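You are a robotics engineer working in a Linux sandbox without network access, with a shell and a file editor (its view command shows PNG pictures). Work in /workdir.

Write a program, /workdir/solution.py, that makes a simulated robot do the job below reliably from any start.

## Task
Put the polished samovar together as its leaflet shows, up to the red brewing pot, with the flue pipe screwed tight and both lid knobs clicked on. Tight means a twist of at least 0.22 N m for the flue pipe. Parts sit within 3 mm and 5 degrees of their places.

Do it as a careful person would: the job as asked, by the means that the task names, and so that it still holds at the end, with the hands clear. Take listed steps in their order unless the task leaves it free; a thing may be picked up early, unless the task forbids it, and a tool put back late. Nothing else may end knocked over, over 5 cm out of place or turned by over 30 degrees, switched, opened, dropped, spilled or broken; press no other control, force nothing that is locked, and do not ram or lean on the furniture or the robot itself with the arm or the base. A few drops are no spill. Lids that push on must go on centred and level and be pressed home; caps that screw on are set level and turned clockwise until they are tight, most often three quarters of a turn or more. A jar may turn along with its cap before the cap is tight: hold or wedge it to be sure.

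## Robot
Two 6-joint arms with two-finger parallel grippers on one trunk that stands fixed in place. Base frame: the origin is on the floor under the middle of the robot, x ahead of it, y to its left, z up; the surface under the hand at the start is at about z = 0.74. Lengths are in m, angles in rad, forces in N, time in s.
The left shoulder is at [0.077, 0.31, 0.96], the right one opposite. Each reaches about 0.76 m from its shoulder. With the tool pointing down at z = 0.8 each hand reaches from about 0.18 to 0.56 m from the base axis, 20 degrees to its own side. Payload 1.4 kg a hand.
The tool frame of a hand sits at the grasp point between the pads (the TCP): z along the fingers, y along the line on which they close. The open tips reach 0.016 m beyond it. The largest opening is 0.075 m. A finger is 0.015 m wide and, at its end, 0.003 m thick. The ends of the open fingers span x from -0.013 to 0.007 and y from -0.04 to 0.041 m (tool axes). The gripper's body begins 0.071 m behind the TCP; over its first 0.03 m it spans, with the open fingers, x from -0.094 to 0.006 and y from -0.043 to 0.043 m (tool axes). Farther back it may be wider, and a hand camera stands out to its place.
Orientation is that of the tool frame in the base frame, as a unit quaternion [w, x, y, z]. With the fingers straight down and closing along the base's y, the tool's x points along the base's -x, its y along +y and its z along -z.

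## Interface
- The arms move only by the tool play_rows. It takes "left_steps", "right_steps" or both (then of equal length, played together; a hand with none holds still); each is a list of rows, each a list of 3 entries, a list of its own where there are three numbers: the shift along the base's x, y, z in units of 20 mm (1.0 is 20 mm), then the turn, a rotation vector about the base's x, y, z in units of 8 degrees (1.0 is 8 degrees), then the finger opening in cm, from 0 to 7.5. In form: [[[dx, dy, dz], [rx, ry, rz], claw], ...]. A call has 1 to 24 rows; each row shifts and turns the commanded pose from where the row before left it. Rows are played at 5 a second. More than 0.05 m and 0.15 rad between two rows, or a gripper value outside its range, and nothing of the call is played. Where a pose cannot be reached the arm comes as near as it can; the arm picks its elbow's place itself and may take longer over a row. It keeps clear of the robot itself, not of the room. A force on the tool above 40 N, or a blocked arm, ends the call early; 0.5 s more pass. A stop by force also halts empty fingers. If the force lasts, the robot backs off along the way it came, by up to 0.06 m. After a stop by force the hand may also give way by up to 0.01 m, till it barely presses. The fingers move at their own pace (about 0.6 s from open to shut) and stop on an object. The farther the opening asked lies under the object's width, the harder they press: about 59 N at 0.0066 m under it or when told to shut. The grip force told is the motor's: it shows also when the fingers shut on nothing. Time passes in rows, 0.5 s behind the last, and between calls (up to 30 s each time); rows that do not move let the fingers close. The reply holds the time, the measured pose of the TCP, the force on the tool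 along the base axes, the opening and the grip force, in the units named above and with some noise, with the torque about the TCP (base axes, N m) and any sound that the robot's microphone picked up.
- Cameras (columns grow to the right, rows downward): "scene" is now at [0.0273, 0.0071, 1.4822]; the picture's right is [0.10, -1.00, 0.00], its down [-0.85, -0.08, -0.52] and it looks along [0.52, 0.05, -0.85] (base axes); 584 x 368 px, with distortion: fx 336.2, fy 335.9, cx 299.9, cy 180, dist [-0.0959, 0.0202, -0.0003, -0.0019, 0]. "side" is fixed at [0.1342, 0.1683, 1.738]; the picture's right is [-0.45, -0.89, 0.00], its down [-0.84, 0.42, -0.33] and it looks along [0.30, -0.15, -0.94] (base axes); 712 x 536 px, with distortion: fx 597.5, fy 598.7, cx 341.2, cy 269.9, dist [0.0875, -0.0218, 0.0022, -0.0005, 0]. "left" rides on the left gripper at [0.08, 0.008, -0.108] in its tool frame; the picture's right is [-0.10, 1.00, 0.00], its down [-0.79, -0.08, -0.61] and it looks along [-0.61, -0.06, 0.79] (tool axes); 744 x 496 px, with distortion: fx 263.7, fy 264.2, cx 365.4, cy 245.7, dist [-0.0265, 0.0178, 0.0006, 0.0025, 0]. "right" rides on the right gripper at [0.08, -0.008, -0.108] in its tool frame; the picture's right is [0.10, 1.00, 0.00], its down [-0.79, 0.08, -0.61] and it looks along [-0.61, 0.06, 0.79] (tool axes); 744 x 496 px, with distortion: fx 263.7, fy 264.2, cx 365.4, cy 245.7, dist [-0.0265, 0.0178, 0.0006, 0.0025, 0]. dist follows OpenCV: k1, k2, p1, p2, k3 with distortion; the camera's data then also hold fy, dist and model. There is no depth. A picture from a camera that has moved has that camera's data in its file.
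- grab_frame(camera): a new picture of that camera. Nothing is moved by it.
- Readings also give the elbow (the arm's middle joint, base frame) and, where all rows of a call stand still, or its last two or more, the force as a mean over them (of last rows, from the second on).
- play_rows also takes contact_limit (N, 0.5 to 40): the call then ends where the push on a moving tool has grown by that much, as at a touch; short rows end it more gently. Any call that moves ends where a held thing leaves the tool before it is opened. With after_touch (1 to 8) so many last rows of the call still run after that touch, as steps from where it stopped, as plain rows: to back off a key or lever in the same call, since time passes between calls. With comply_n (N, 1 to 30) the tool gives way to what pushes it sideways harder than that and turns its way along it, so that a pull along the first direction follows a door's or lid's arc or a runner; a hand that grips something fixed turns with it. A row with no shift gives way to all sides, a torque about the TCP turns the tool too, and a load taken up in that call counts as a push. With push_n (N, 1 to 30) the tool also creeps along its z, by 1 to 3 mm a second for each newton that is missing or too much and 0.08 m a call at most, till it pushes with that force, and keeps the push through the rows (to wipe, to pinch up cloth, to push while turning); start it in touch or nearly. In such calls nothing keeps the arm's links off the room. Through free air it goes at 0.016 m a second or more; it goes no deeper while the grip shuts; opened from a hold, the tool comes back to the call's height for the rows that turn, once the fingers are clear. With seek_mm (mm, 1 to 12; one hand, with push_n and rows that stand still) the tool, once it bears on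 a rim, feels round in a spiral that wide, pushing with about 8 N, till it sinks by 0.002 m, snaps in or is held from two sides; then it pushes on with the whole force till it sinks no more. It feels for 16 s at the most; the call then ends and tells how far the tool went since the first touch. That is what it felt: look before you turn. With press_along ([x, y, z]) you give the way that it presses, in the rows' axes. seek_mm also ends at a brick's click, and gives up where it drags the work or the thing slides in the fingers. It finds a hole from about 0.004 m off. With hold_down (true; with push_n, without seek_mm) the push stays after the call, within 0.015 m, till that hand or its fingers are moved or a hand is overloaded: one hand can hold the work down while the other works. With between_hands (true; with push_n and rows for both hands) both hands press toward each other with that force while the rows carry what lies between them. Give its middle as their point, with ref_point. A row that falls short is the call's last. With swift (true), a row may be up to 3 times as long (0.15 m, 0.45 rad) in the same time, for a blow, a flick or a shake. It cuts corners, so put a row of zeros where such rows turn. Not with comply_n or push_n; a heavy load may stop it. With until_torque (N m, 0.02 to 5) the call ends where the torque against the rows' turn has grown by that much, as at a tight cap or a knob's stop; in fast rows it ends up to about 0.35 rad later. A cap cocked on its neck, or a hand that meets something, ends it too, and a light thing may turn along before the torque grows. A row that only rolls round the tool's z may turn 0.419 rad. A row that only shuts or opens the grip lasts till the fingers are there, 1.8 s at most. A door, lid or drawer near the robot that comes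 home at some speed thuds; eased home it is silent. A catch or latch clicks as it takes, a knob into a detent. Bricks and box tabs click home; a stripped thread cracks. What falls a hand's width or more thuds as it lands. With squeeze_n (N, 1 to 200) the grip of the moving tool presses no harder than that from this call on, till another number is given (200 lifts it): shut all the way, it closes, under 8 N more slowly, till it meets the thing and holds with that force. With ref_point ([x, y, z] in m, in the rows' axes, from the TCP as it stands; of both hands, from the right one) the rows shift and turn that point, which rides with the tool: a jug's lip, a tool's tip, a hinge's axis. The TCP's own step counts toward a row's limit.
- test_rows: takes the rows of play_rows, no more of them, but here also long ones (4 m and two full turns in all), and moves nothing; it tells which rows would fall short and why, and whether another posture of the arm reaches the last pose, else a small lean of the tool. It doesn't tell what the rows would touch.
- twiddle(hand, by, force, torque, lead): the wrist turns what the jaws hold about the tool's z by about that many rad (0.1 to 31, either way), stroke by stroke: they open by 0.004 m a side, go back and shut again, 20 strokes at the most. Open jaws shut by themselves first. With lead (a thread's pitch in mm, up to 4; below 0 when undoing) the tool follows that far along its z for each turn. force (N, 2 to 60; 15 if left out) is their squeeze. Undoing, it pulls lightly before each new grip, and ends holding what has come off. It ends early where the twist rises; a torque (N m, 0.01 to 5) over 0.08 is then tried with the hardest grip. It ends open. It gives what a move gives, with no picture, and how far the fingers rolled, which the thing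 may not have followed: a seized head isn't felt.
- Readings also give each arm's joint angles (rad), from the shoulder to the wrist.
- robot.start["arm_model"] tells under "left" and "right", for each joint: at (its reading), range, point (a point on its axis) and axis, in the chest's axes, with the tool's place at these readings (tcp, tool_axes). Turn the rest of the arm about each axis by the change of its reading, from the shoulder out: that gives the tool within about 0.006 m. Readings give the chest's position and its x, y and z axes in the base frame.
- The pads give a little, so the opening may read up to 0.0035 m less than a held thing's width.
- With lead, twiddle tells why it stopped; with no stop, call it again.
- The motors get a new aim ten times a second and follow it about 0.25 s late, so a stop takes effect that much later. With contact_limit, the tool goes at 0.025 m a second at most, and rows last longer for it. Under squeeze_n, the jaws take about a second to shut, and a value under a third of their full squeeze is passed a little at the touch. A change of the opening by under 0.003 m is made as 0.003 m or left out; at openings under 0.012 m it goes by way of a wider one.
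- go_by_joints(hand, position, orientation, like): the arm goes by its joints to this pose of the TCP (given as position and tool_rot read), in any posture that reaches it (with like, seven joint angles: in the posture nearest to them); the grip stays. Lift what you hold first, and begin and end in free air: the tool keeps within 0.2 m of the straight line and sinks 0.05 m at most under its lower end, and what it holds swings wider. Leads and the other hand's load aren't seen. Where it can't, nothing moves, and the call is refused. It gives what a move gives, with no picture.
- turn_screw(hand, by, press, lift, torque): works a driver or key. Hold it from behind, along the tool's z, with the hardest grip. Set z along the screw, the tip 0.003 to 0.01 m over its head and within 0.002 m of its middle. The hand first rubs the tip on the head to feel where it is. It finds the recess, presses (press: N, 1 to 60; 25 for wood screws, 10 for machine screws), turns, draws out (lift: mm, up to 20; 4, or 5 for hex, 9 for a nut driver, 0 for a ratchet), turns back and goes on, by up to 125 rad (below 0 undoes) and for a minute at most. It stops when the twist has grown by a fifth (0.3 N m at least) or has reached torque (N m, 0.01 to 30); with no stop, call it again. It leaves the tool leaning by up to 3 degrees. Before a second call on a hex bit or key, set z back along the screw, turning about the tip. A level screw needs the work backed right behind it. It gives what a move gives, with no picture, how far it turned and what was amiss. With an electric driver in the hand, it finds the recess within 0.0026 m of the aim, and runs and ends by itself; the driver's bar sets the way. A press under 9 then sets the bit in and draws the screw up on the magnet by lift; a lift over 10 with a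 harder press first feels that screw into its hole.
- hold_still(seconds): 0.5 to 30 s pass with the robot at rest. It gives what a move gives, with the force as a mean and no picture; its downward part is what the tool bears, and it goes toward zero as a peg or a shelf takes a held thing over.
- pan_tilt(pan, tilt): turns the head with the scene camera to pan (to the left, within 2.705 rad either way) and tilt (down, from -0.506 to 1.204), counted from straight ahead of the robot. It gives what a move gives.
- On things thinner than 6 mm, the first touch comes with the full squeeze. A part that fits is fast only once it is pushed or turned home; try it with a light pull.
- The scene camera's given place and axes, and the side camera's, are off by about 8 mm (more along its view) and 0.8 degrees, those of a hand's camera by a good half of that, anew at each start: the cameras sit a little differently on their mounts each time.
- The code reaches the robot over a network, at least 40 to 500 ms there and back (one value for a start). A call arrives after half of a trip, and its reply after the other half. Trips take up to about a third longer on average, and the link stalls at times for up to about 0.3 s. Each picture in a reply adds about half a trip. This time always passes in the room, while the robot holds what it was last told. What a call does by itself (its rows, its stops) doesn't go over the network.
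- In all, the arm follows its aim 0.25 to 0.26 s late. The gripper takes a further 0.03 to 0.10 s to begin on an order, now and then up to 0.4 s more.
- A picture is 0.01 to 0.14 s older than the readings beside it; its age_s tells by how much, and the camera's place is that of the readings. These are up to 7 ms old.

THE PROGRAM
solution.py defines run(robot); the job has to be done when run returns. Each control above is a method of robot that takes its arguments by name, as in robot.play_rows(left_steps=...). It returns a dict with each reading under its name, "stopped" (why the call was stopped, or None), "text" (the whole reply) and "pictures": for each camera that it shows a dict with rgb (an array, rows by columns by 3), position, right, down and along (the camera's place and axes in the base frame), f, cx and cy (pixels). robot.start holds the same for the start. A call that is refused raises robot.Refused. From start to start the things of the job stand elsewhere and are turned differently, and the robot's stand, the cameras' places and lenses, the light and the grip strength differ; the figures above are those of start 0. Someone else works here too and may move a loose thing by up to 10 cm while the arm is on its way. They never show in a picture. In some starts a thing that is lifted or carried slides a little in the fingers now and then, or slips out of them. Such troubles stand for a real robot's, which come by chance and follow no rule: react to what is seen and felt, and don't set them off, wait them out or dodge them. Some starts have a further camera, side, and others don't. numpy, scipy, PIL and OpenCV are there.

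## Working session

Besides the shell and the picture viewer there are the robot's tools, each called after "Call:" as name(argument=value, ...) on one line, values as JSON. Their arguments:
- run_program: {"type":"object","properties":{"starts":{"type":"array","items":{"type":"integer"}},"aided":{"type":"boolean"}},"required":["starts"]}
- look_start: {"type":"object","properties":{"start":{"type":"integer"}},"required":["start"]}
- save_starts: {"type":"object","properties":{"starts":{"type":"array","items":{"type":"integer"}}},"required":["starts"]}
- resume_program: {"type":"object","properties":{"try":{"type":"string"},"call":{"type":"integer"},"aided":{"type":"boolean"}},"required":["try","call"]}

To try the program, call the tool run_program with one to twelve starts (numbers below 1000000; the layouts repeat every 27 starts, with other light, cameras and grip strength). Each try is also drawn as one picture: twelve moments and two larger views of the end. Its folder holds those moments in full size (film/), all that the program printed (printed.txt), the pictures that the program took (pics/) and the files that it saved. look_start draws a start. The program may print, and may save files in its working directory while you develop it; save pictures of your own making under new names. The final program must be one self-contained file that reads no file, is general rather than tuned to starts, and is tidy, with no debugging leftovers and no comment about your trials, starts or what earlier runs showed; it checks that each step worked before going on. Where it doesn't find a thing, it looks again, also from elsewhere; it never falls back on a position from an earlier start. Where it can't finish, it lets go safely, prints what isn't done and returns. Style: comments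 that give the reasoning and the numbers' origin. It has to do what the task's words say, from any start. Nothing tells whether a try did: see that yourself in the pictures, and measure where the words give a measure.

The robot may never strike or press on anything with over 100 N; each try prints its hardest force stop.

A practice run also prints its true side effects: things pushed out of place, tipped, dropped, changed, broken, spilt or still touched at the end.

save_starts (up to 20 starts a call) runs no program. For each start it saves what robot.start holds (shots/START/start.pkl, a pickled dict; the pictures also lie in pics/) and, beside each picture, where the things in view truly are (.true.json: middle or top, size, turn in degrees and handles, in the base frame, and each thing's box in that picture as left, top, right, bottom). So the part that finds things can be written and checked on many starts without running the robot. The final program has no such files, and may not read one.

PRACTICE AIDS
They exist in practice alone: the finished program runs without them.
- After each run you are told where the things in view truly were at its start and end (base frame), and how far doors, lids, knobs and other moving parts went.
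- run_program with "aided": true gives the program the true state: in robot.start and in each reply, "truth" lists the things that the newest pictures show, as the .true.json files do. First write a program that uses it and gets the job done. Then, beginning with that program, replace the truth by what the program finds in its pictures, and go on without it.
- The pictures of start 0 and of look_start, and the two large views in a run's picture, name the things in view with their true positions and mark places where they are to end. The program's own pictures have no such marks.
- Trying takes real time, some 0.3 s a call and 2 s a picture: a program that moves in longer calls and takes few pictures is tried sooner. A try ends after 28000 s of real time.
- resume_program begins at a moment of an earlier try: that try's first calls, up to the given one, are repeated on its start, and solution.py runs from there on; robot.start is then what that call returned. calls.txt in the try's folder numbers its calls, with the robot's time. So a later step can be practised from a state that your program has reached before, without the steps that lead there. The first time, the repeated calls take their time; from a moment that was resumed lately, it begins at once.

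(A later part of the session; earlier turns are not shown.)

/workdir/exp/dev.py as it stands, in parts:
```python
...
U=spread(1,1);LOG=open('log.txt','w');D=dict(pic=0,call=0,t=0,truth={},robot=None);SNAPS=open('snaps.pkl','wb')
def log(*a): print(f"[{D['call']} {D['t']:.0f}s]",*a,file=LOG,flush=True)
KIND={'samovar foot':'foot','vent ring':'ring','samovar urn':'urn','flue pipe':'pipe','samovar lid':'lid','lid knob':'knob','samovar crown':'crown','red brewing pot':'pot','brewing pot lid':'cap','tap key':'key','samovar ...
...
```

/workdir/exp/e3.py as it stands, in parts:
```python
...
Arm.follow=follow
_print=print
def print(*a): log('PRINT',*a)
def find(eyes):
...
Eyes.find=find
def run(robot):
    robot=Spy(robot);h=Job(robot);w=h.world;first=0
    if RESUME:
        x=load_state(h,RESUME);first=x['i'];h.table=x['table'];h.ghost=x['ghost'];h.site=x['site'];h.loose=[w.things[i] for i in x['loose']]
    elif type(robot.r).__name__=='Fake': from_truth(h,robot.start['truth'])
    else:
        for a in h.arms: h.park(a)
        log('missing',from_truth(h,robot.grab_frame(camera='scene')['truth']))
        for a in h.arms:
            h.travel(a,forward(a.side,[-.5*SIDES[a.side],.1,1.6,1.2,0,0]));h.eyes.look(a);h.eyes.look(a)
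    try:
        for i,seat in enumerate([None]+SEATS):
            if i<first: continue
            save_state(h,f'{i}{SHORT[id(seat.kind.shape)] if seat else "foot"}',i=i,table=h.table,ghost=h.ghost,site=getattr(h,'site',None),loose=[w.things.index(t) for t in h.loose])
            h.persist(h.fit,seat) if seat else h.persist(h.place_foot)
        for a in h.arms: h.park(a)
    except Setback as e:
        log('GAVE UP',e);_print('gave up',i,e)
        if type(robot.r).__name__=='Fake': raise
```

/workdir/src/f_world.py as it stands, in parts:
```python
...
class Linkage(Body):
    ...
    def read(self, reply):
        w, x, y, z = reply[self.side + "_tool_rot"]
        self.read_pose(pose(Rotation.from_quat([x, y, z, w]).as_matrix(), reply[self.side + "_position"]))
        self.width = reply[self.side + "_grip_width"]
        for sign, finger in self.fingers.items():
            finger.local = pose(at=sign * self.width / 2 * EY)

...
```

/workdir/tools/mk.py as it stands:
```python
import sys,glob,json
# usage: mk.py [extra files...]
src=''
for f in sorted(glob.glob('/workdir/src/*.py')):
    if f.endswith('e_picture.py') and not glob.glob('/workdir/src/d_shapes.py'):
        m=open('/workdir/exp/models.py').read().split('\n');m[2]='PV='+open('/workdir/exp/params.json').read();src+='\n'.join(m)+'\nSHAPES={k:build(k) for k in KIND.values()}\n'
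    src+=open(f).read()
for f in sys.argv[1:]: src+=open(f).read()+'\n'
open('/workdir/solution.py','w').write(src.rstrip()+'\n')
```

```bash
cd /workdir && python - <<'E'
s=open('exp/dev.py').read()
s=s.replace('def log(*a): print(f"','_print=print\ndef log(*a): _print(f"')
open('exp/dev.py','w').write(s)
s=open('exp/e3.py').read()
s=s.replace('_print=print\n','')
s=s.replace('def run(robot):\n','''def run(robot):
    try: run_(robot)
    except Exception:
        import traceback;log(traceback.format_exc());_print(traceback.format_exc()[-400:])
        if type(robot).__name__=='Fake': raise
LAST=99
def run_(robot):
''')
s=s.replace("            if i<first: continue\n","            if i<first or i>LAST: continue\n")
open('exp/e3.py','w').write(s)
E
echo "LAST=-1" > tmp/last.py; python tools/mk.py exp/dev.py exp/e3.py tmp/last.py; export OMP_NUM_THREADS=1 OPENBLAS_NUM_THREADS=1; python tools/fake.py 1; cat tools/snap.py | head -40; cat tools/mont.py
```

```text
"""Offline access to a dev run's looks."""
import sys,os,glob,json,pickle,time
os.environ['OMP_NUM_THREADS']=os.environ['OPENBLAS_NUM_THREADS']='1'
sys.path.insert(0,'/workdir/tools')
from mont import *
for f in ('src/a_math.py','src/b_solid.py','src/c_arm.py','src/e_picture.py','exp/models.py'): exec(compile(open('/workdir/'+f).read(),f,'exec'))
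np.set_printoptions(precision=1,suppress=True,linewidth=170)
SH={k:build(k) for k in KIND.values()}
def rundir(r): return glob.glob(f'/workdir/runs/{r:03d}_*')[0]
def picdata(f):
    d=json.load(open(f[:-3]+'json'));d['rgb']=cv2.imread(f)[...,::-1].copy();return d
def snaps(r):
    d=rundir(r);S=[];f=open(d+'/snaps.pkl','rb')
    while True:
        try: x=pickle.load(f);S+=x if isinstance(x,list) else [x]
        except EOFError: break
    P=sorted((f for f in glob.glob(d+'/pics/*.png') if '/000_' not in f),key=lambda f:int(f.split('/')[-1].split('_')[0]))
    for i,s in enumerate(S): s['file']=P[s.get('pic',i+1)-1];s['run']=r
    return {s['call']:s for s in S}
def placed_of(F):
    pl=[(SH[t[0]],t[1]) for t in F['things']]
    if F.get('tool') is not None: pl+=[(FINGERS[s],F['tool']@pose(at=s*F['width']/2*EY)) for s in(-1,1)]+[(PALM,F['tool'])]
    return pl
def outlines(F,pic,far=.5,fingers=False):
    pl=placed_of(F);O=[]
    for k in range(len(F['things'])+2*fingers):
        if length(apply(pl[k][1],pl[k][0].centre)-F['cam'][:3,3])>far: continue
        o=Outline(pic,F['cam'],pl,k);o.k=k;o.name=F['things'][k][0] if k<len(F['things']) else 'f'
        if len(o.pixels)>10: O.append(o)
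    return O
def overlay(F,kind=None,S=400,pad=14,dots=True):
    data=picdata(F['file']);pic=Picture(data);O=outlines(F,pic,1.5,F.get('tool') is not None);sg=-1 if F.get('tool') is not None else 1
    if kind:
        t=min((t for t in F['things'] if t[0]==kind),key=lambda t:length(t[1][:3,3]-(F['cam'] if sg>0 else F['tool'])[:3,3]))
        px=pic.project(apply(inverse(F['cam'])@t[1],SH[kind].skin));lo=px.min(0)-pad;hi=px.max(0)+pad
    else: lo,hi=np.zeros(2),pic.size
    s=S/(hi-lo).max()*sg;c=(lo+hi)/2;H=S if kind else S*2//3
    M=np.array([[s,0,S/2-s*c[0]],[0,s,H/2-s*c[1]]]);im=cv2.warpAffine(data['rgb'],M,(S,H),flags=cv2.INTER_CUBIC)
    for o in O*dots:
        for p,g in zip(o.pixels,o.signed): cv2.circle(im,tuple(np.round((M[:,:2]@p+M[:,2])*16).astype(int)),12,(0,255,255) if g else (255,0,255),-1,cv2.LINE_AA,4)
import cv2,numpy as np,pickle
def mont(ims,cols,out,labels=None):
    H=max(i.shape[0] for i in ims);W=max(i.shape[1] for i in ims)
    M=np.zeros((H*((len(ims)+cols-1)//cols),W*cols,3),np.uint8)
    for k,i in enumerate(ims):
        i=np.ascontiguousarray(i).copy()
        if labels: cv2.putText(i,str(labels[k]),(3,14),0,.5,(255,0,255),1)
        M[k//cols*H:k//cols*H+i.shape[0],k%cols*W:k%cols*W+i.shape[1]]=i
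    cv2.imwrite(out,M[...,::-1])
def zoom(i,s): return cv2.resize(i,None,fx=s,fy=s,interpolation=cv2.INTER_CUBIC if s>1 else cv2.INTER_AREA)
def load(run): return pickle.load(open(f'/workdir/runs/{run}/log.pkl','rb'))
```

Call:
run_program(starts=[1], aided=true)

```text
start 1: the program ran to its end; ended at 27 s after 11 calls; force stops 0; side effects: none; picture: runs/014_start1/film.png
truly, at the start (base frame, m): samovar foot middle [0.461, 0.005, 0.776], turned -21.0 degrees; vent ring middle [0.341, 0.15, 0.752], turned 63.0 degrees; samovar urn middle [0.334, 0.301, 0.796], turned -93.0 degrees; tap key middle [0.357, -0.394, 0.767], turned 20.0 degrees; samovar handle middle [0.533, -0.199, 0.757], turned -92.0 degrees; samovar handle middle [0.531, -0.259, 0.757], turned -92.0 degrees; samovar lid middle [0.365, -0.159, 0.753], turned -92.0 degrees; samovar crown middle [0.231, -0.134, 0.754], turned -60.0 degrees; red brewing pot middle [0.285, -0.331, 0.769], turned -87.0 degrees; brewing pot lid middle [0.446, -0.343, 0.754], turned 114.0 degrees; flue pipe middle [0.283, 0.024, 0.757], turned -166.0 degrees; lid knob middle [0.464, 0.161, 0.749], turned 129.0 degrees; lid knob middle [0.444, -0.285, 0.749], turned -92.0 degrees; polishing holder middle [0.533, -0.199, 0.753], turned -92.0 degrees
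truly, at the end (base frame, m): samovar foot middle [0.461, 0.005, 0.776], turned -21.0 degrees; vent ring middle [0.341, 0.15, 0.752], turned 63.0 degrees; samovar urn middle [0.334, 0.301, 0.796], turned -93.0 degrees; tap key middle [0.357, -0.394, 0.767], turned 20.0 degrees; samovar handle middle [0.533, -0.199, 0.757], turned -92.0 degrees; samovar handle middle [0.531, -0.259, 0.757], turned -92.0 degrees; samovar lid middle [0.365, -0.159, 0.753], turned -92.0 degrees; samovar crown middle [0.231, -0.134, 0.754], turned -60.0 degrees; red brewing pot middle [0.285, -0.331, 0.769], turned -87.0 degrees; brewing pot lid middle [0.446, -0.343, 0.754], turned 114.0 degrees; flue pipe middle [0.283, 0.024, 0.757], turned -166.0 degrees; lid knob middle [0.464, 0.161, 0.749], turned 129.0 degrees; lid knob middle [0.444, -0.285, 0.749], turned -92.0 degrees; large gear middle [0.265, 0.605, 0.764], turned -90.0 degrees; gear cover middle [0.375, 0.57, 0.754], turned -90.0 degrees; paddle beater middle [0.505, 0.58, 0.809], turned -90.0 degrees
```

```bash
cd /workdir && cat runs/014_start1/log.txt; ls runs/014_start1 runs/014_start1/pics; python tools/mk.py exp/dev.py exp/e3.py
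```

```text
[0 0s]   way l 1 [ 1.3 -0.1  1.8  1.2  0.   0. ]
[1 6s]   way r 1 [-1.3 -0.1  1.8  1.2  0.   0. ]
[3 9s] missing []
[3 9s]   way l 1 [-0.5  0.1  1.6  1.2  0.  -0. ]
[5 13s] look l urn:0.78 pipe:0.79 foot:0.74 
[6 13s] look l urn:0.78 pipe:0.79 foot:0.74 
[6 13s]   way l 1 [ 1.3 -0.1  1.8  1.2  0.   0. ]
[7 18s]   way r 1 [ 0.5  0.1  1.6  1.2 -0.  -0. ]
[9 22s] look r holder:0.63 lid:0.74 pipe:0.55 
[10 22s] look r holder:0.64 lid:0.75 pipe:0.55 
[10 22s]   way r 1 [-1.3 -0.1  1.8  1.2  0.   0. ]
runs/014_start1:
calls.txt
film
film.png
log.txt
pics
printed.txt
servo.pkl
snaps.pkl
solution.py

runs/014_start1/pics:
000_left.json
000_left.png
000_right.json
000_right.png
000_scene.json
000_scene.png
000_side.json
000_side.png
004_scene.json
004_scene.png
006_left.json
006_left.png
007_left.json
007_left.png
011_right.json
011_right.png
012_right.json
012_right.png
```

Call:
run_program(starts=[1,2,4,5,6,7,8,9,10,11,12,13], aided=true)

```text
start 1: the program ran to its end; ended at 830 s after 613 calls; force stops 0; side effects: none; picture: runs/015_start1/film.png
truly, at the start (base frame, m): samovar foot middle [0.461, 0.005, 0.776], turned -21.0 degrees; vent ring middle [0.341, 0.15, 0.752], turned 63.0 degrees; samovar urn middle [0.334, 0.301, 0.796], turned -93.0 degrees; tap key middle [0.357, -0.394, 0.767], turned 20.0 degrees; samovar handle middle [0.533, -0.199, 0.757], turned -92.0 degrees; samovar handle middle [0.531, -0.259, 0.757], turned -92.0 degrees; samovar lid middle [0.365, -0.159, 0.753], turned -92.0 degrees; samovar crown middle [0.231, -0.134, 0.754], turned -60.0 degrees; red brewing pot middle [0.285, -0.331, 0.769], turned -87.0 degrees; brewing pot lid middle [0.446, -0.343, 0.754], turned 114.0 degrees; flue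 pipe middle [0.283, 0.024, 0.757], turned -166.0 degrees; lid knob middle [0.464, 0.161, 0.749], turned 129.0 degrees; lid knob middle [0.444, -0.285, 0.749], turned -92.0 degrees; polishing holder middle [0.533, -0.199, 0.753], turned -92.0 degrees
truly, at the end (base frame, m): samovar foot middle [0.339, 0.028, 0.776], turned -44.0 degrees; vent ring middle [0.338, 0.029, 0.782], turned 64.0 degrees; samovar urn middle [0.32, 0.007, 0.843], turned -41.0 degrees; tap key middle [0.281, -0.036, 0.841], turned 139.0 degrees; samovar handle middle [0.399, -0.024, 0.877], turned -41.0 degrees; samovar handle middle [0.279, 0.082, 0.877], turned -41.0 degrees; samovar lid middle [0.338, 0.029, 0.906], turned -42.0 degrees; samovar crown middle [0.34, 0.029, 0.933], turned -115.0 degrees; red brewing pot middle [0.519, -0.316, 0.775], turned -15.0 degrees; brewing pot lid middle [0.438, -0.316, 0.754], turned 138.0 degrees; flue pipe middle [0.339, 0.028, 0.866], turned -67.0 degrees; lid knob middle [0.371, 0.0, 0.916], turned 110.0 degrees; lid knob middle [0.305, 0.058, 0.916], turned 18.0 degrees; large gear middle [0.265, 0.605, 0.764], turned -90.0 degrees; gear cover middle [0.375, 0.57, 0.754], turned -90.0 degrees; paddle beater middle [0.505, 0.58, 0.809], turned -90.0 degrees
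gave up 12 too many setbacks

start 2: the program ran to its end; ended at 293 s after 191 calls; force stops 0; side effects: none; picture: runs/015_start2/film.png
truly, at the start (base frame, m): samovar foot middle [0.458, 0.075, 0.776], turned -159.0 degrees; vent ring middle [0.616, 0.136, 0.752], turned 127.0 degrees; samovar urn middle [0.415, 0.338, 0.796], turned -75.0 degrees; tap key middle [0.666, 0.05, 0.767], turned 163.0 degrees; samovar handle middle [0.628, -0.144, 0.757], turned -97.0 degrees; samovar handle middle [0.62, -0.203, 0.757], turned -97.0 degrees; samovar lid middle [0.494, -0.148, 0.753], turned -92.0 degrees; samovar crown middle [0.311, -0.011, 0.754], turned -118.0 degrees; red brewing pot middle [0.344, -0.146, 0.769], turned -59.0 degrees; brewing pot lid middle [0.41, -0.255, 0.754], turned 90.0 degrees; flue pipe middle [0.626, 0.308, 0.757], turned -10.0 degrees; lid knob middle [0.606, 0.035, 0.749], turned -149.0 degrees; lid knob middle [0.336, 0.179, 0.749], turned -113.0 degrees; polishing holder middle [0.628, -0.143, 0.753], turned -97.0 degrees
truly, at the end (base frame, m): samovar foot middle [0.345, 0.03, 0.776], turned -131.0 degrees; vent ring middle [0.346, 0.029, 0.782], turned 78.0 degrees; samovar urn middle [0.327, 0.007, 0.843], turned -40.0 degrees; tap key middle [0.666, 0.05, 0.767], turned 163.0 degrees; samovar handle middle [0.628, -0.144, 0.757], turned -97.0 degrees; samovar handle middle [0.62, -0.203, 0.757], turned -97.0 degrees; samovar lid middle [0.494, -0.148, 0.753], turned -92.0 degrees; samovar crown middle [0.308, -0.256, 0.754], turned -148.0 degrees; red brewing pot middle [0.344, -0.146, 0.769], turned -59.0 degrees; brewing pot lid middle [0.41, -0.255, 0.754], turned 90.0 degrees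; flue pipe middle [0.39, 0.324, 0.757], turned 20.0 degrees; lid knob middle [0.606, 0.035, 0.749], turned -149.0 degrees; lid knob middle [0.336, 0.179, 0.749], turned -113.0 degrees; large gear middle [0.365, 0.705, 0.764], turned -90.0 degrees
gave up 3 too many setbacks

start 4: the program ran to its end; ended at 588 s after 446 calls; force stops 0; side effects: none; picture: runs/015_start4/film.png
truly, at the start (base frame, m): samovar foot middle [0.453, -0.009, 0.776], turned -92.0 degrees; vent ring middle [0.312, -0.005, 0.752], turned 21.0 degrees; samovar urn middle [0.45, 0.284, 0.796], turned -156.0 degrees; tap key middle [0.555, 0.013, 0.767], turned -128.0 degrees; samovar handle middle [0.565, -0.223, 0.757], turned -93.0 degrees; samovar handle middle [0.562, -0.283, 0.757], turned -93.0 degrees; samovar lid middle [0.427, -0.156, 0.753], turned -80.0 degrees; samovar crown middle [0.295, -0.094, 0.754], turned 77.0 degrees; red brewing pot middle [0.268, -0.258, 0.769], turned 138.0 degrees; brewing pot lid middle [0.477, -0.323, 0.754], turned -145.0 degrees; flue pipe middle [0.442, 0.105, 0.757], turned 3.0 degrees; lid knob middle [0.281, 0.181, 0.749], turned -43.0 degrees; lid knob middle [0.606, -0.053, 0.749], turned -31.0 degrees; polishing holder middle [0.565, -0.222, 0.753], turned -93.0 degrees
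truly, at the end (base frame, m): samovar foot middle [0.278, 0.017, 0.776], turned 164.0 degrees; vent ring middle [0.278, 0.017, 0.782], turned -17.0 degrees; samovar urn middle [0.25, 0.026, 0.843], turned -107.0 degrees; tap key middle [0.555, 0.013, 0.767], turned -128.0 degrees; samovar handle middle [0.347, -0.02, 0.749], turned -25.0 degrees; samovar handle middle [0.561, -0.283, 0.757], turned -93.0 degrees; samovar lid middle [0.427, -0.156, 0.753], turned -80.0 degrees; samovar crown middle [0.295, -0.094, 0.754], turned 77.0 degrees; red brewing pot middle [0.268, -0.258, 0.769], turned 138.0 degrees; brewing pot lid middle [0.477, -0.323, 0.754], turned -145.0 degrees; flue pipe middle [0.278, 0.017, 0.866], turned -64.0 degrees; lid knob middle [0.281, 0.181, 0.749], turned -43.0 degrees; lid knob middle [0.606, -0.053, 0.749], turned -31.0 degrees; polishing holder middle [0.564, -0.222, 0.753], turned -93.0 degrees; samovar leaflet middle [0.772, -0.049, 0.873], turned -85.0 degrees
gave up 4 too many setbacks

start 5: the program ran to its end; ended at 965 s after 621 calls; force stops 0; side effects: none; picture: runs/015_start5/film.png
truly, at the start (base frame, m): samovar foot middle [0.52, 0.092, 0.776], turned 119.0 degrees; vent ring middle [0.32, 0.18, 0.752], turned -90.0 degrees; samovar urn middle [0.51, 0.322, 0.796], turned -173.0 degrees; tap key middle [0.296, -0.103, 0.767], turned 49.0 degrees; samovar handle middle [0.575, -0.14, 0.757], turned -73.0 degrees; samovar handle middle [0.593, -0.197, 0.757], turned -73.0 degrees; samovar lid middle [0.401, -0.135, 0.753], turned -85.0 degrees; samovar crown middle [0.288, 0.008, 0.754], turned 120.0 degrees; red brewing pot middle [0.318, -0.274, 0.769], turned -156.0 degrees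; brewing pot lid middle [0.498, -0.288, 0.754], turned 102.0 degrees; flue pipe middle [0.355, 0.113, 0.757], turned 168.0 degrees; lid knob middle [0.258, 0.223, 0.749], turned -98.0 degrees; lid knob middle [0.462, -0.034, 0.749], turned 49.0 degrees; polishing holder middle [0.575, -0.139, 0.753], turned -73.0 degrees
truly, at the end (base frame, m): samovar foot middle [0.332, 0.009, 0.776], turned 48.0 degrees; vent ring middle [0.331, 0.009, 0.782], turned -41.0 degrees; samovar urn middle [0.312, -0.013, 0.843], turned -41.0 degrees; tap key middle [0.274, -0.056, 0.841], turned -41.0 degrees; samovar handle middle [0.392, -0.044, 0.877], turned -41.0 degrees; samovar handle middle [0.27, 0.062, 0.877], turned -41.0 degrees; samovar lid middle [0.332, 0.009, 0.906], turned -41.0 degrees; samovar crown middle [0.332, 0.008, 0.933], turned 153.0 degrees; red brewing pot middle [0.332, 0.008, 0.97], turned -42.0 degrees; brewing pot lid middle [0.333, 0.008, 1.006], turned 152.0 degrees; flue pipe middle [0.332, 0.009, 0.866], turned 78.0 degrees; lid knob middle [0.299, 0.038, 0.916], turned -42.0 degrees; lid knob middle [0.366, -0.019, 0.916], turned 48.0 degrees; large gear middle [0.315, 0.655, 0.764], turned -90.0 degrees; gear cover middle [0.425, 0.62, 0.754], turned -90.0 degrees

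start 6: the program ran to its end; ended at 1169 s after 641 calls; force stops 0; side effects: sv urn is still touched; picture: runs/015_start6/film.png
truly, at the start (base frame, m): samovar foot middle [0.448, 0.219, 0.776], turned 81.0 degrees; vent ring middle [0.587, 0.187, 0.752], turned -126.0 degrees; samovar urn middle [0.439, 0.539, 0.796], turned -174.0 degrees; tap key middle [0.563, -0.18, 0.767], turned -175.0 degrees; samovar handle middle [0.59, -0.017, 0.757], turned -91.0 degrees; samovar handle middle [0.589, -0.077, 0.757], turned -91.0 degrees; samovar lid middle [0.467, 0.064, 0.753], turned -92.0 degrees; samovar crown middle [0.346, -0.002, 0.754], turned 85.0 degrees; red brewing pot middle [0.442, -0.123, 0.769], turned -120.0 degrees; brewing pot lid middle [0.694, -0.109, 0.754], turned -134.0 degrees; flue pipe middle [0.611, 0.367, 0.757], turned -140.0 degrees; lid knob middle [0.374, 0.099, 0.749], turned -141.0 degrees; lid knob middle [0.437, 0.325, 0.749], turned 109.0 degrees; large gear middle [0.365, 0.805, 0.764], turned -90.0 degrees; gear cover middle [0.475, 0.77, 0.754], turned -90.0 degrees
truly, at the end (base frame, m): samovar foot middle [0.206, 0.125, 0.705], turned 123.0 degrees; vent ring middle [0.209, 0.128, 0.71], turned -56.0 degrees; samovar urn middle [0.244, 0.141, 0.766], turned 49.0 degrees; tap key middle [0.563, -0.18, 0.767], turned -175.0 degrees; samovar handle middle [0.59, -0.017, 0.757], turned -91.0 degrees; samovar handle middle [0.589, -0.077, 0.757], turned -91.0 degrees; samovar lid middle [0.364, 0.388, 0.753], turned -63.0 degrees; samovar crown middle [0.344, -0.037, 0.754], turned 111.0 degrees; red brewing pot middle [0.442, -0.123, 0.769], turned -120.0 degrees; brewing pot lid middle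 [0.694, -0.109, 0.754], turned -134.0 degrees; flue pipe middle [0.225, 0.17, 0.782], turned -2.0 degrees; lid knob middle [0.339, -0.122, 0.749], turned -171.0 degrees; lid knob middle [0.437, 0.325, 0.749], turned 109.0 degrees; polishing holder middle [0.59, -0.016, 0.753], turned -91.0 degrees
gave up 3 too many setbacks

start 7: the program ran to its end; ended at 371 s after 206 calls; force stops 0; side effects: none; picture: runs/015_start7/film.png
truly, at the start (base frame, m): samovar foot middle [0.498, 0.124, 0.776], turned 86.0 degrees; vent ring middle [0.583, 0.382, 0.752], turned 4.0 degrees; samovar urn middle [0.424, 0.389, 0.796], turned -9.0 degrees; tap key middle [0.296, 0.202, 0.767], turned 127.0 degrees; samovar handle middle [0.579, -0.059, 0.757], turned -92.0 degrees; samovar handle middle [0.577, -0.119, 0.757], turned -92.0 degrees; samovar lid middle [0.44, -0.015, 0.753], turned -90.0 degrees; samovar crown middle [0.321, 0.029, 0.754], turned -126.0 degrees; red brewing pot middle [0.394, -0.137, 0.769], turned 0.0 degrees; brewing pot lid middle [0.283, -0.228, 0.754], turned 140.0 degrees; flue pipe middle [0.61, 0.29, 0.757], turned 74.0 degrees; lid knob middle [0.359, 0.115, 0.749], turned 24.0 degrees; lid knob middle [0.323, -0.044, 0.749], turned -18.0 degrees; large gear middle [0.315, 0.755, 0.764], turned -90.0 degrees; gear cover middle [0.425, 0.72, 0.754], turned -90.0 degrees; paddle beater middle [0.555, 0.65, 0.809], turned -90.0 degrees
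truly, at the end (base frame, m): samovar foot middle [0.321, 0.06, 0.776], turned 54.0 degrees; vent ring middle [0.321, 0.059, 0.782], turned -127.0 degrees; samovar urn middle [0.305, 0.036, 0.843], turned -36.0 degrees; tap key middle [0.296, 0.202, 0.767], turned 127.0 degrees; samovar handle middle [0.579, -0.059, 0.757], turned -92.0 degrees; samovar handle middle [0.577, -0.119, 0.757], turned -92.0 degrees; samovar lid middle [0.44, -0.015, 0.753], turned -90.0 degrees; samovar crown middle [0.311, 0.32, 0.754], turned -96.0 degrees; red brewing pot middle [0.394, -0.137, 0.769], turned 0.0 degrees; brewing pot lid middle [0.283, -0.228, 0.754], turned 140.0 degrees; flue pipe middle [0.558, 0.23, 0.757], turned -28.0 degrees; lid knob middle [0.377, 0.206, 0.749], turned 24.0 degrees; lid knob middle [0.323, -0.044, 0.749], turned -18.0 degrees; large gear middle [0.315, 0.755, 0.764], turned -90.0 degrees; gear cover middle [0.425, 0.72, 0.754], turned -90.0 degrees
gave up 3 too many setbacks

start 8: the program ran to its end; ended at 320 s after 192 calls; force stops 0; side effects: none; picture: runs/015_start8/film.png
truly, at the start (base frame, m): samovar foot middle [0.487, 0.033, 0.776], turned -98.0 degrees; vent ring middle [0.321, 0.168, 0.752], turned -15.0 degrees; samovar urn middle [0.513, 0.348, 0.796], turned 21.0 degrees; tap key middle [0.511, -0.319, 0.767], turned -130.0 degrees; samovar handle middle [0.591, -0.179, 0.757], turned -66.0 degrees; samovar handle middle [0.615, -0.234, 0.757], turned -66.0 degrees; samovar lid middle [0.44, -0.115, 0.753], turned -90.0 degrees; samovar crown middle [0.302, -0.162, 0.754], turned -135.0 degrees; red brewing pot middle [0.297, -0.299, 0.769], turned 170.0 degrees; brewing pot lid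 middle [0.442, -0.279, 0.754], turned 53.0 degrees; flue pipe middle [0.321, 0.307, 0.757], turned -67.0 degrees; lid knob middle [0.556, 0.192, 0.749], turned -125.0 degrees; lid knob middle [0.466, 0.158, 0.749], turned -24.0 degrees; polishing holder middle [0.591, -0.179, 0.753], turned -66.0 degrees
truly, at the end (base frame, m): samovar foot middle [0.341, 0.03, 0.776], turned -130.0 degrees; vent ring middle [0.341, 0.03, 0.782], turned -58.0 degrees; samovar urn middle [0.322, 0.009, 0.843], turned -41.0 degrees; tap key middle [0.511, -0.319, 0.767], turned -130.0 degrees; samovar handle middle [0.591, -0.179, 0.757], turned -66.0 degrees; samovar handle middle [0.615, -0.234, 0.757], turned -66.0 degrees; samovar lid middle [0.44, -0.115, 0.753], turned -90.0 degrees; samovar crown middle [0.302, -0.162, 0.754], turned -135.0 degrees; red brewing pot middle [0.297, -0.299, 0.769], turned 170.0 degrees; brewing pot lid middle [0.442, -0.279, 0.754], turned 53.0 degrees; flue pipe middle [0.321, 0.307, 0.757], turned -67.0 degrees; lid knob middle [0.556, 0.192, 0.749], turned -125.0 degrees; lid knob middle [0.466, 0.158, 0.749], turned -24.0 degrees; large gear middle [0.315, 0.655, 0.764], turned -90.0 degrees; gear cover middle [0.425, 0.62, 0.754], turned -90.0 degrees
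gave up 3 too many setbacks

start 9: the program ran to its end; ended at 588 s after 456 calls; force stops 0; side effects: sv handle1 is still touched; picture: runs/015_start9/film.png
truly, at the start (base frame, m): samovar foot middle [0.474, 0.072, 0.776], turned -106.0 degrees; vent ring middle [0.334, 0.075, 0.752], turned 43.0 degrees; samovar urn middle [0.461, 0.378, 0.796], turned 165.0 degrees; tap key middle [0.602, -0.265, 0.767], turned -17.0 degrees; samovar handle middle [0.65, -0.122, 0.757], turned -70.0 degrees; samovar handle middle [0.671, -0.178, 0.757], turned -70.0 degrees; samovar lid middle [0.482, -0.094, 0.753], turned -77.0 degrees; samovar crown middle [0.338, -0.078, 0.754], turned 152.0 degrees; red brewing pot middle [0.388, -0.282, 0.769], turned -107.0 degrees; brewing pot lid middle [0.495, -0.33, 0.754], turned 50.0 degrees; flue pipe middle [0.633, 0.113, 0.757], turned 48.0 degrees; lid knob middle [0.375, -0.168, 0.749], turned -143.0 degrees; lid knob middle [0.486, 0.207, 0.749], turned -22.0 degrees; polishing holder middle [0.65, -0.121, 0.753], turned -70.0 degrees
truly, at the end (base frame, m): samovar foot middle [0.356, 0.039, 0.776], turned -131.0 degrees; vent ring middle [0.356, 0.04, 0.782], turned 48.0 degrees; samovar urn middle [0.335, 0.018, 0.843], turned -41.0 degrees; tap key middle [0.602, -0.265, 0.767], turned -17.0 degrees; samovar handle middle [0.426, -0.015, 0.926], turned -41.0 degrees; samovar handle middle [0.669, -0.179, 0.757], turned -70.0 degrees; samovar lid middle [0.482, -0.094, 0.753], turned -77.0 degrees; samovar crown middle [0.338, -0.078, 0.754], turned 152.0 degrees; red brewing pot middle [0.388, -0.282, 0.769], turned -107.0 degrees; brewing pot lid middle [0.495, -0.33, 0.754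], turned 50.0 degrees; flue pipe middle [0.356, 0.039, 0.866], turned 50.0 degrees; lid knob middle [0.375, -0.168, 0.749], turned -143.0 degrees; lid knob middle [0.486, 0.207, 0.749], turned -22.0 degrees; polishing holder middle [0.649, -0.122, 0.753], turned -70.0 degrees; large gear middle [0.365, 0.655, 0.764], turned -90.0 degrees; samovar leaflet middle [0.841, 0.049, 0.873], turned -94.0 degrees
gave up 4 too many setbacks

start 10: the program ran to its end; ended at 284 s after 198 calls; force stops 0; side effects: none; picture: runs/015_start10/film.png
truly, at the start (base frame, m): samovar foot middle [0.588, 0.143, 0.776], turned -67.0 degrees; vent ring middle [0.366, 0.234, 0.752], turned -14.0 degrees; samovar urn middle [0.446, 0.464, 0.796], turned 159.0 degrees; tap key middle [0.525, -0.148, 0.767], turned -155.0 degrees; samovar handle middle [0.659, -0.078, 0.757], turned -88.0 degrees; samovar handle middle [0.661, -0.138, 0.757], turned -88.0 degrees; samovar lid middle [0.49, -0.023, 0.753], turned -91.0 degrees; samovar crown middle [0.316, -0.026, 0.754], turned -10.0 degrees; red brewing pot middle [0.363, -0.157, 0.769], turned -1.0 degrees; brewing pot lid middle [0.434, 0.097, 0.754], turned -92.0 degrees; flue pipe middle [0.622, 0.33, 0.757], turned -83.0 degrees; lid knob middle [0.337, 0.082, 0.749], turned -89.0 degrees; lid knob middle [0.436, 0.21, 0.749], turned 21.0 degrees
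truly, at the end (base frame, m): samovar foot middle [0.339, 0.03, 0.776], turned -130.0 degrees; vent ring middle [0.339, 0.03, 0.782], turned -40.0 degrees; samovar urn middle [0.321, 0.007, 0.843], turned -40.0 degrees; tap key middle [0.525, -0.148, 0.767], turned -155.0 degrees; samovar handle middle [0.659, -0.078, 0.757], turned -88.0 degrees; samovar handle middle [0.661, -0.138, 0.757], turned -88.0 degrees; samovar lid middle [0.49, -0.023, 0.753], turned -91.0 degrees; samovar crown middle [0.32, 0.342, 0.754], turned 20.0 degrees; red brewing pot middle [0.363, -0.157, 0.769], turned -1.0 degrees; brewing pot lid middle [0.434, 0.097, 0.754], turned -92.0 degrees; flue pipe middle [0.403, 0.43, 0.808], turned 121.0 degrees; lid knob middle [0.296, 0.527, 0.749], turned 2.0 degrees; lid knob middle [0.436, 0.21, 0.749], turned 21.0 degrees; large gear middle [0.365, 0.755, 0.764], turned -90.0 degrees
gave up 3 lost pipe

start 11: the program ran to its end; ended at 877 s after 655 calls; force stops 0; side effects: none; picture: runs/015_start11/film.png
truly, at the start (base frame, m): samovar foot middle [0.468, 0.195, 0.776], turned 44.0 degrees; vent ring middle [0.621, 0.105, 0.752], turned -8.0 degrees; samovar urn middle [0.529, 0.435, 0.796], turned -163.0 degrees; tap key middle [0.657, 0.037, 0.767], turned -49.0 degrees; samovar handle middle [0.623, -0.1, 0.757], turned -82.0 degrees; samovar handle middle [0.632, -0.16, 0.757], turned -82.0 degrees; samovar lid middle [0.49, -0.147, 0.753], turned -90.0 degrees; samovar crown middle [0.323, 0.208, 0.754], turned -38.0 degrees; red brewing pot middle [0.366, -0.17, 0.769], turned 88.0 degrees; brewing pot lid middle [0.381, 0.022, 0.754], turned 49.0 degrees; flue pipe middle [0.633, 0.227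, 0.757], turned 50.0 degrees; lid knob middle [0.529, 0.083, 0.749], turned 118.0 degrees; lid knob middle [0.32, 0.044, 0.749], turned -41.0 degrees
truly, at the end (base frame, m): samovar foot middle [0.343, 0.03, 0.776], turned 43.0 degrees; vent ring middle [0.342, 0.03, 0.782], turned -46.0 degrees; samovar urn middle [0.321, 0.011, 0.843], turned -46.0 degrees; tap key middle [0.28, -0.029, 0.841], turned -46.0 degrees; samovar handle middle [0.397, -0.027, 0.877], turned -47.0 degrees; samovar handle middle [0.285, 0.09, 0.877], turned -46.0 degrees; samovar lid middle [0.343, 0.031, 0.906], turned -46.0 degrees; samovar crown middle [0.342, 0.03, 0.933], turned -61.0 degrees; red brewing pot middle [0.342, 0.03, 0.97], turned -47.0 degrees; brewing pot lid middle [0.341, 0.03, 1.006], turned 30.0 degrees; flue pipe middle [0.343, 0.03, 0.866], turned 105.0 degrees; lid knob middle [0.373, -0.001, 0.916], turned 104.0 degrees; lid knob middle [0.312, 0.062, 0.916], turned -46.0 degrees; large gear middle [0.365, 0.705, 0.764], turned -90.0 degrees; gear cover middle [0.475, 0.67, 0.754], turned -90.0 degrees

start 12: the program ran to its end; ended at 923 s after 626 calls; force stops 0; side effects: none; picture: runs/015_start12/film.png
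truly, at the start (base frame, m): samovar foot middle [0.486, 0.072, 0.776], turned -177.0 degrees; vent ring middle [0.336, 0.263, 0.752], turned -146.0 degrees; samovar urn middle [0.561, 0.271, 0.796], turned -111.0 degrees; tap key middle [0.621, -0.154, 0.767], turned -3.0 degrees; samovar handle middle [0.542, -0.291, 0.757], turned -87.0 degrees; samovar handle middle [0.545, -0.351, 0.757], turned -87.0 degrees; samovar lid middle [0.478, -0.094, 0.753], turned -115.0 degrees; samovar crown middle [0.347, -0.045, 0.754], turned -80.0 degrees; red brewing pot middle [0.343, -0.188, 0.769], turned -86.0 degrees; brewing pot lid middle [0.606, -0.087, 0.754], turned -145.0 degrees; flue pipe middle [0.601, 0.066, 0.757], turned 83.0 degrees; lid knob middle [0.297, 0.14, 0.749], turned -160.0 degrees; lid knob middle [0.337, 0.195, 0.749], turned 99.0 degrees; polishing holder middle [0.542, -0.29, 0.753], turned -87.0 degrees
truly, at the end (base frame, m): samovar foot middle [0.338, 0.019, 0.776], turned 137.0 degrees; vent ring middle [0.338, 0.019, 0.782], turned 167.0 degrees; samovar urn middle [0.319, -0.003, 0.843], turned -42.0 degrees; tap key middle [0.281, -0.046, 0.841], turned -42.0 degrees; samovar handle middle [0.399, -0.035, 0.877], turned -42.0 degrees; samovar handle middle [0.277, 0.072, 0.877], turned -42.0 degrees; samovar lid middle [0.338, 0.019, 0.906], turned -43.0 degrees; samovar crown middle [0.338, 0.018, 0.933], turned -72.0 degrees; red brewing pot middle [0.343, -0.188, 0.769], turned -86.0 degrees; brewing pot lid middle [0.606, -0.087, 0.754], turned -145.0 degrees; flue pipe middle [0.338, 0.019, 0.866], turned 68.0 degrees; lid knob middle [0.371, -0.01, 0.916], turned 168.0 degrees; lid knob middle [0.306, 0.049, 0.916],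 turned 78.0 degrees; large gear middle [0.365, 0.605, 0.764], turned -90.0 degrees; gear cover middle [0.475, 0.57, 0.754], turned -90.0 degrees
gave up 11 too many setbacks

start 13: the program ran to its end; ended at 1018 s after 753 calls; force stops 0; side effects: sv pot is still touched; picture: runs/015_start13/film.png
truly, at the start (base frame, m): samovar foot middle [0.455, 0.041, 0.776], turned -31.0 degrees; vent ring middle [0.334, 0.179, 0.752], turned -144.0 degrees; samovar urn middle [0.524, 0.298, 0.796], turned -60.0 degrees; tap key middle [0.656, -0.108, 0.767], turned 102.0 degrees; samovar handle middle [0.577, -0.226, 0.757], turned -86.0 degrees; samovar handle middle [0.581, -0.286, 0.757], turned -86.0 degrees; samovar lid middle [0.413, -0.167, 0.753], turned -103.0 degrees; samovar crown middle [0.364, -0.35, 0.754], turned -13.0 degrees; red brewing pot middle [0.589, -0.382, 0.769], turned -7.0 degrees; brewing pot lid middle [0.62, -0.048, 0.754], turned -85.0 degrees; flue pipe middle [0.619, 0.063, 0.757], turned -19.0 degrees; lid knob middle [0.309, -0.206, 0.749], turned 11.0 degrees; lid knob middle [0.34, 0.07, 0.749], turned 147.0 degrees; polishing holder middle [0.576, -0.225, 0.753], turned -86.0 degrees
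truly, at the end (base frame, m): samovar foot middle [0.35, 0.028, 0.776], turned -44.0 degrees; vent ring middle [0.35, 0.029, 0.782], turned -163.0 degrees; samovar urn middle [0.33, 0.008, 0.843], turned -43.0 degrees; tap key middle [0.291, -0.035, 0.841], turned -42.0 degrees; samovar handle middle [0.408, -0.026, 0.877], turned -43.0 degrees; samovar handle middle [0.29, 0.084, 0.877], turned -43.0 degrees; samovar lid middle [0.35, 0.028, 0.906], turned -43.0 degrees; samovar crown middle [0.35, 0.029, 0.933], turned 18.0 degrees; red brewing pot middle [0.129, -0.527, 0.993], turned -133.0 degrees; brewing pot lid middle [0.348, 0.031, 0.954], turned -125.0 degrees; flue pipe middle [0.35, 0.028, 0.866], turned -30.0 degrees; lid knob middle [0.383, -0.002, 0.916], turned 17.0 degrees; lid knob middle [0.318, 0.058, 0.916], turned 122.0 degrees
gave up 12 too many setbacks
```

```bash
cd /workdir; for s in 1 2 4 5 6 7 8 9 10 11 12 13; do echo "== $s"; grep -E "PRINT|STOPPED|SOUND|FIND|GAVE|SITS.*False" runs/015_start$s/log.txt | cut -c1-150 | sed "s/\['t'.*//" | head -14; done
```

```text
== 1
[402 542s] PRINT trying again: the lid is not where it was
[405 549s] FIND lid [ 364.7 -158.8  753.1] [{'name': 'samovar lid', 'centre': [0.291, -0.225, 0.753], 'size': [0.12, 0.12, 0.026], 'yaw': -93.0, 'tilt
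[472 631s] SOUND heard: snap ['stopped', 'text', 't', 'chest position', 'chest axes', 'head pan, tilt', 'heard', 'truth', 'pictures']
[499 673s] SOUND heard: snap ['stopped', 'text', 't', 'chest position', 'chest axes', 'head pan, tilt', 'heard', 'truth', 'pictures']
[565 759s] PRINT trying again: the brewing pot lid is not where it was
[568 765s] FIND cap [ 447.5 -341.9  754.7] [{'name': 'brewing pot lid', 'centre': [0.445, -0.341, 0.754], 'size': [0.046, 0.046, 0.029], 'yaw': 113.0,
[584 785s] STOPPED stopped in row 5 (right hand): the held thing left the tool; the commanded pose is now the measured one
[585 786s] PRINT trying again: stopped in row 5 (right hand): the held thing left the tool; the commanded pose is now the measured one
[592 795s] PRINT trying again: the brewing pot lid is not where it was
[595 801s] FIND cap [ 440.3 -315.8  754.7] [{'name': 'brewing pot lid', 'centre': [0.438, -0.316, 0.754], 'size': [0.046, 0.046, 0.029], 'yaw': 138.0,
[601 809s] PRINT trying again: the brewing pot lid is not where it was
[604 815s] FIND cap [ 440.1 -315.5  754.6] [{'name': 'brewing pot lid', 'centre': [0.438, -0.316, 0.754], 'size': [0.046, 0.046, 0.029], 'yaw': 138.0,
[610 824s] PRINT trying again: the brewing pot lid is not where it was
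[613 830s] FIND cap [ 439.8 -315.5  754.6] [{'name': 'brewing pot lid', 'centre': [0.438, -0.316, 0.754], 'size': [0.046, 0.046, 0.029], 'yaw': 138.0,
== 2
[167 241s] PRINT trying again: the flue pipe is not where it was
[171 251s] FIND pipe [388.9 323.  756.1] [{'name': 'flue pipe', 'centre': [0.39, 0.324, 0.757], 'size': [0.034, 0.034, 0.136], 'yaw': 20.0, 'tilt': 90
[173 255s] PRINT trying again: the flue pipe is not where it was
[176 261s] FIND pipe [390. 324. 757.] [{'name': 'flue pipe', 'centre': [0.39, 0.324, 0.757], 'size': [0.034, 0.034, 0.136], 'yaw': 20.0, 'tilt': 90, '
[178 266s] PRINT trying again: the flue pipe is not where it was
[181 272s] FIND pipe [390. 324. 757.] [{'name': 'flue pipe', 'centre': [0.39, 0.324, 0.757], 'size': [0.034, 0.034, 0.136], 'yaw': 20.0, 'tilt': 90, '
[183 276s] PRINT trying again: the flue pipe is not where it was
[186 282s] FIND pipe [390. 324. 757.] [{'name': 'flue pipe', 'centre': [0.39, 0.324, 0.757], 'size': [0.034, 0.034, 0.136], 'yaw': 20.0, 'tilt': 90, '
[188 286s] PRINT trying again: the flue pipe is not where it was
[191 293s] FIND pipe [390. 324. 757.] [{'name': 'flue pipe', 'centre': [0.39, 0.324, 0.757], 'size': [0.034, 0.034, 0.136], 'yaw': 20.0, 'tilt': 90, '
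[191 293s] GAVE UP too many setbacks
== 4
[310 421s] SITS pipe False [ 8.8 12.7 -1.1  0.4 -0.3  0.4]
[310 421s] PRINT trying again: the flue pipe does not sit right
[395 526s] SOUND heard: thud ['stopped', 'text', 't', 'chest position', 'chest axes', 'head pan, tilt', 'heard', 'truth', 'pictures']
[397 528s] SITS handle False [-0.4 -3.5  5.1 -1.1 -0.5 -0.1]
[397 528s] PRINT trying again: the handle does not sit right
[413 553s] PRINT trying again: the fingers have not got hold of the handle
[423 563s] PRINT trying again: the fingers have not got hold of the handle
[435 576s] PRINT trying again: the fingers have not got hold of the handle
[445 586s] PRINT trying again: the fingers have not got hold of the handle
[446 588s] GAVE UP too many setbacks
== 5
[480 738s] SOUND heard: snap ['stopped', 'text', 't', 'chest position', 'chest axes', 'head pan, tilt', 'heard', 'truth', 'pictures']
[511 787s] SOUND heard: snap ['stopped', 'text', 't', 'chest position', 'chest axes', 'head pan, tilt', 'heard', 'truth', 'pictures']
[520 807s] PRINT trying again: the crown is not where it was
[523 814s] FIND crown [359.5 369.3 754.9] [{'name': 'samovar crown', 'centre': [0.42, 0.441, 0.754], 'size': [0.061, 0.061, 0.029], 'yaw': -151.0, 'ti
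== 6
[59 106s] PRINT trying again: the foot is not where it was
[62 114s] FIND foot [448.1 219.9 780.5] [{'name': 'samovar foot', 'centre': [0.372, 0.21, 0.776], 'size': [0.12, 0.12, 0.072], 'yaw': 78.0, 'tilt': 0,
[339 576s] SITS pipe False [ 4.  -0.  -1.3 -0.2 -1.   0.6]
[339 576s] PRINT trying again: the flue pipe does not sit right
[636 1147s] STOPPED stopped in row 16 (left hand): the arm was blocked (hand on something outside); the commanded pose is now the measured one
[637 1148s] PRINT trying again: stopped in row 16 (left hand): the arm was blocked (hand on something outside); the commanded pose is now the measured
[638 1151s] PRINT trying again: no hand can get at the flue pipe
[639 1157s] PRINT trying again: no hand can get at the flue pipe
[640 1163s] PRINT trying again: no hand can get at the flue pipe
[641 1169s] GAVE UP too many setbacks
== 7
[119 199s] SITS ring False [-0.1 -2.8 -0.9 -3.3  0.3  0.1]
[119 199s] PRINT trying again: the vent ring does not sit right
[182 298s] PRINT trying again: the flue pipe is not where it was
[186 309s] FIND pipe [610.3 290.  757. ] [{'name': 'flue pipe', 'centre': [0.558, 0.23, 0.757], 'size': [0.034, 0.034, 0.136], 'yaw': -28.0, 'tilt': 9
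[188 316s] PRINT trying again: the flue pipe is not where it was
[191 324s] FIND pipe [558. 230. 757.] [{'name': 'flue pipe', 'centre': [0.558, 0.23, 0.757], 'size': [0.034, 0.034, 0.136], 'yaw': -28.0, 'tilt': 90, 
[193 332s] PRINT trying again: the flue pipe is not where it was
[196 340s] FIND pipe [558. 230. 757.] [{'name': 'flue pipe', 'centre': [0.558, 0.23, 0.757], 'size': [0.034, 0.034, 0.136], 'yaw': -28.0, 'tilt': 90, 
[198 347s] PRINT trying again: the flue pipe is not where it was
[201 355s] FIND pipe [558. 230. 757.] [{'name': 'flue pipe', 'centre': [0.558, 0.23, 0.757], 'size': [0.034, 0.034, 0.136], 'yaw': -28.0, 'tilt': 90, 
[203 362s] PRINT trying again: the flue pipe is not where it was
[206 370s] FIND pipe [558. 230. 757.] [{'name': 'flue pipe', 'centre': [0.558, 0.23, 0.757], 'size': [0.034, 0.034, 0.136], 'yaw': -28.0, 'tilt': 90, 
[206 370s] GAVE UP too many setbacks
== 8
[53 90s] STOPPED stopped in row 6 (left hand): the held thing left the tool; the commanded pose is now the measured one
[54 90s] PRINT trying again: stopped in row 6 (left hand): the held thing left the tool; the commanded pose is now the measured one
[64 106s] FIND ring [319.6 168.1 790.8] [{'name': 'vent ring', 'centre': [0.318, 0.17, 0.752], 'size': [0.054, 0.054, 0.024], 'yaw': -17.0, 'tilt': 0,
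[90 143s] SITS ring False [-1.8  1.8 -1.   0.4 -1.  -0.1]
[90 143s] PRINT trying again: the vent ring does not sit right
[160 240s] PRINT trying again: the flue pipe is not where it was
[164 249s] FIND pipe [320.6 307.4 757. ] [{'name': 'flue pipe', 'centre': [0.321, 0.307, 0.757], 'size': [0.034, 0.034, 0.136], 'yaw': -67.0, 'tilt': 
[167 257s] PRINT trying again: the flue pipe is not where it was
[171 267s] FIND pipe [321. 307. 757.] [{'name': 'flue pipe', 'centre': [0.321, 0.307, 0.757], 'size': [0.034, 0.034, 0.136], 'yaw': -67.0, 'tilt': 90,
[174 275s] PRINT trying again: the flue pipe is not where it was
[178 284s] FIND pipe [321. 307. 757.] [{'name': 'flue pipe', 'centre': [0.321, 0.307, 0.757], 'size': [0.034, 0.034, 0.136], 'yaw': -67.0, 'tilt': 90,
[181 292s] PRINT trying again: the flue pipe is not where it was
[185 302s] FIND pipe [321. 307. 757.] [{'name': 'flue pipe', 'centre': [0.321, 0.307, 0.757], 'size': [0.034, 0.034, 0.136], 'yaw': -67.0, 'tilt': 90,
[188 310s] PRINT trying again: the flue pipe is not where it was
== 9
[318 436s] PRINT trying again: the handle is not where it was
[322 444s] FIND handle [ 650.3 -122.1  757. ] [{'name': 'samovar handle', 'centre': [0.65, -0.122, 0.757], 'size': [0.017, 0.054, 0.017], 'yaw': -70.0
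[327 452s] PRINT trying again: the handle is not where it was
[331 460s] FIND handle [ 650.7 -122.   757. ] [{'name': 'samovar handle', 'centre': [0.65, -0.122, 0.757], 'size': [0.017, 0.054, 0.017], 'yaw': -70.0
[337 469s] PRINT trying again: the handle is not where it was
[341 477s] FIND handle [ 650.5 -121.9  757. ] [{'name': 'samovar handle', 'centre': [0.65, -0.122, 0.757], 'size': [0.017, 0.054, 0.017], 'yaw': -70.0
[346 485s] PRINT trying again: the handle is not where it was
[350 494s] FIND handle [ 650.7 -122.   757. ] [{'name': 'samovar handle', 'centre': [0.65, -0.122, 0.757], 'size': [0.017, 0.054, 0.017], 'yaw': -70.0
[455 585s] PRINT trying again: the handle does not go in
[456 588s] GAVE UP too many setbacks
== 10
[189 272s] STOPPED stopped in row 6 (left hand): the held thing left the tool; the commanded pose is now the measured one
[190 272s] PRINT trying again: stopped in row 6 (left hand): the held thing left the tool; the commanded pose is now the measured one
[198 283s] FIND pipe [401.6 429.2 850.4] [{'name': 'flue pipe', 'centre': [0.403, 0.43, 0.808], 'size': [0.034, 0.034, 0.136], 'yaw': 121.0, 'tilt': 0
[198 283s] GAVE UP lost pipe
== 11
[532 713s] SOUND heard: snap ['stopped', 'text', 't', 'chest position', 'chest axes', 'head pan, tilt', 'heard', 'truth', 'pictures']
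[557 746s] SOUND heard: snap ['stopped', 'text', 't', 'chest position', 'chest axes', 'head pan, tilt', 'heard', 'truth', 'pictures']
== 12
[88 128s] SITS ring False [ 2.  -1.7 -0.9 -1.9  1.5 -0.1]
[88 128s] PRINT trying again: the vent ring does not sit right
[516 750s] SOUND heard: snap ['stopped', 'text', 't', 'chest position', 'chest axes', 'head pan, tilt', 'heard', 'truth', 'pictures']
[550 796s] SOUND heard: snap ['stopped', 'text', 't', 'chest position', 'chest axes', 'head pan, tilt', 'heard', 'truth', 'pictures']
[558 812s] PRINT trying again: the crown is not where it was
[561 818s] FIND crown [ 391.6 -331.8  754.3] [{'name': 'samovar crown', 'centre': [0.437, -0.249, 0.754], 'size': [0.061, 0.061, 0.029], 'yaw': -140.0
[603 872s] PRINT trying again: the brewing pot is not where it was
[606 879s] FIND pot [ 342.1 -187.9  769.1] [{'name': 'red brewing pot', 'centre': [0.343, -0.188, 0.769], 'size': [0.121, 0.072, 0.058], 'yaw': -86.0,
[608 883s] PRINT trying again: the brewing pot is not where it was
[611 890s] FIND pot [ 342.9 -186.   769. ] [{'name': 'red brewing pot', 'centre': [0.343, -0.188, 0.769], 'size': [0.121, 0.072, 0.058], 'yaw': -86.0,
[613 894s] PRINT trying again: the brewing pot is not where it was
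[616 901s] FIND pot [ 342.9 -186.   769. ] [{'name': 'red brewing pot', 'centre': [0.343, -0.188, 0.769], 'size': [0.121, 0.072, 0.058], 'yaw': -86.0,
[618 905s] PRINT trying again: the brewing pot is not where it was
[621 911s] FIND pot [ 342.9 -186.   769. ] [{'name': 'red brewing pot', 'centre': [0.343, -0.188, 0.769], 'size': [0.121, 0.072, 0.058], 'yaw': -86.0,
== 13
[425 568s] STOPPED stopped in row 2 (right hand): the held thing left the tool; the commanded pose is now the measured one
[426 569s] PRINT trying again: stopped in row 2 (right hand): the held thing left the tool; the commanded pose is now the measured one
[433 580s] FIND key [293.5 -30.8 834.2] [{'name': 'tap key', 'centre': [0.292, -0.034, 0.841], 'size': [0.031, 0.017, 0.055], 'yaw': 63.0, 'tilt': 0, 
[584 778s] SOUND heard: snap ['stopped', 'text', 't', 'chest position', 'chest axes', 'head pan, tilt', 'heard', 'truth', 'pictures']
[613 815s] SOUND heard: snap ['stopped', 'text', 't', 'chest position', 'chest axes', 'head pan, tilt', 'heard', 'truth', 'pictures']
[691 912s] PRINT trying again: the brewing pot lid is not where it was
[695 922s] FIND cap [620.4 -48.  754.7] [{'name': 'brewing pot lid', 'centre': [0.622, -0.048, 0.754], 'size': [0.046, 0.046, 0.029], 'yaw': -85.0, 't
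[698 929s] PRINT trying again: the brewing pot lid is not where it was
[702 938s] FIND cap [622.  -48.  754.5] [{'name': 'brewing pot lid', 'centre': [0.626, -0.029, 0.754], 'size': [0.046, 0.046, 0.029], 'yaw': -95.0, 't
[705 945s] PRINT trying again: the brewing pot lid is not where it was
[709 954s] FIND cap [626.  -29.  754.5] [{'name': 'brewing pot lid', 'centre': [0.631, -0.001, 0.754], 'size': [0.046, 0.046, 0.029], 'yaw': -91.0, 't
[712 961s] PRINT trying again: the brewing pot lid is not where it was
[716 971s] FIND cap [631.   -1.  754.5] [{'name': 'brewing pot lid', 'centre': [0.63, 0.026, 0.754], 'size': [0.046, 0.046, 0.029], 'yaw': -96.0, 'til
[753 1018s] SITS cap False [ -4.4 -12.2 -13.9  -3.5   1.2   0.2]
```

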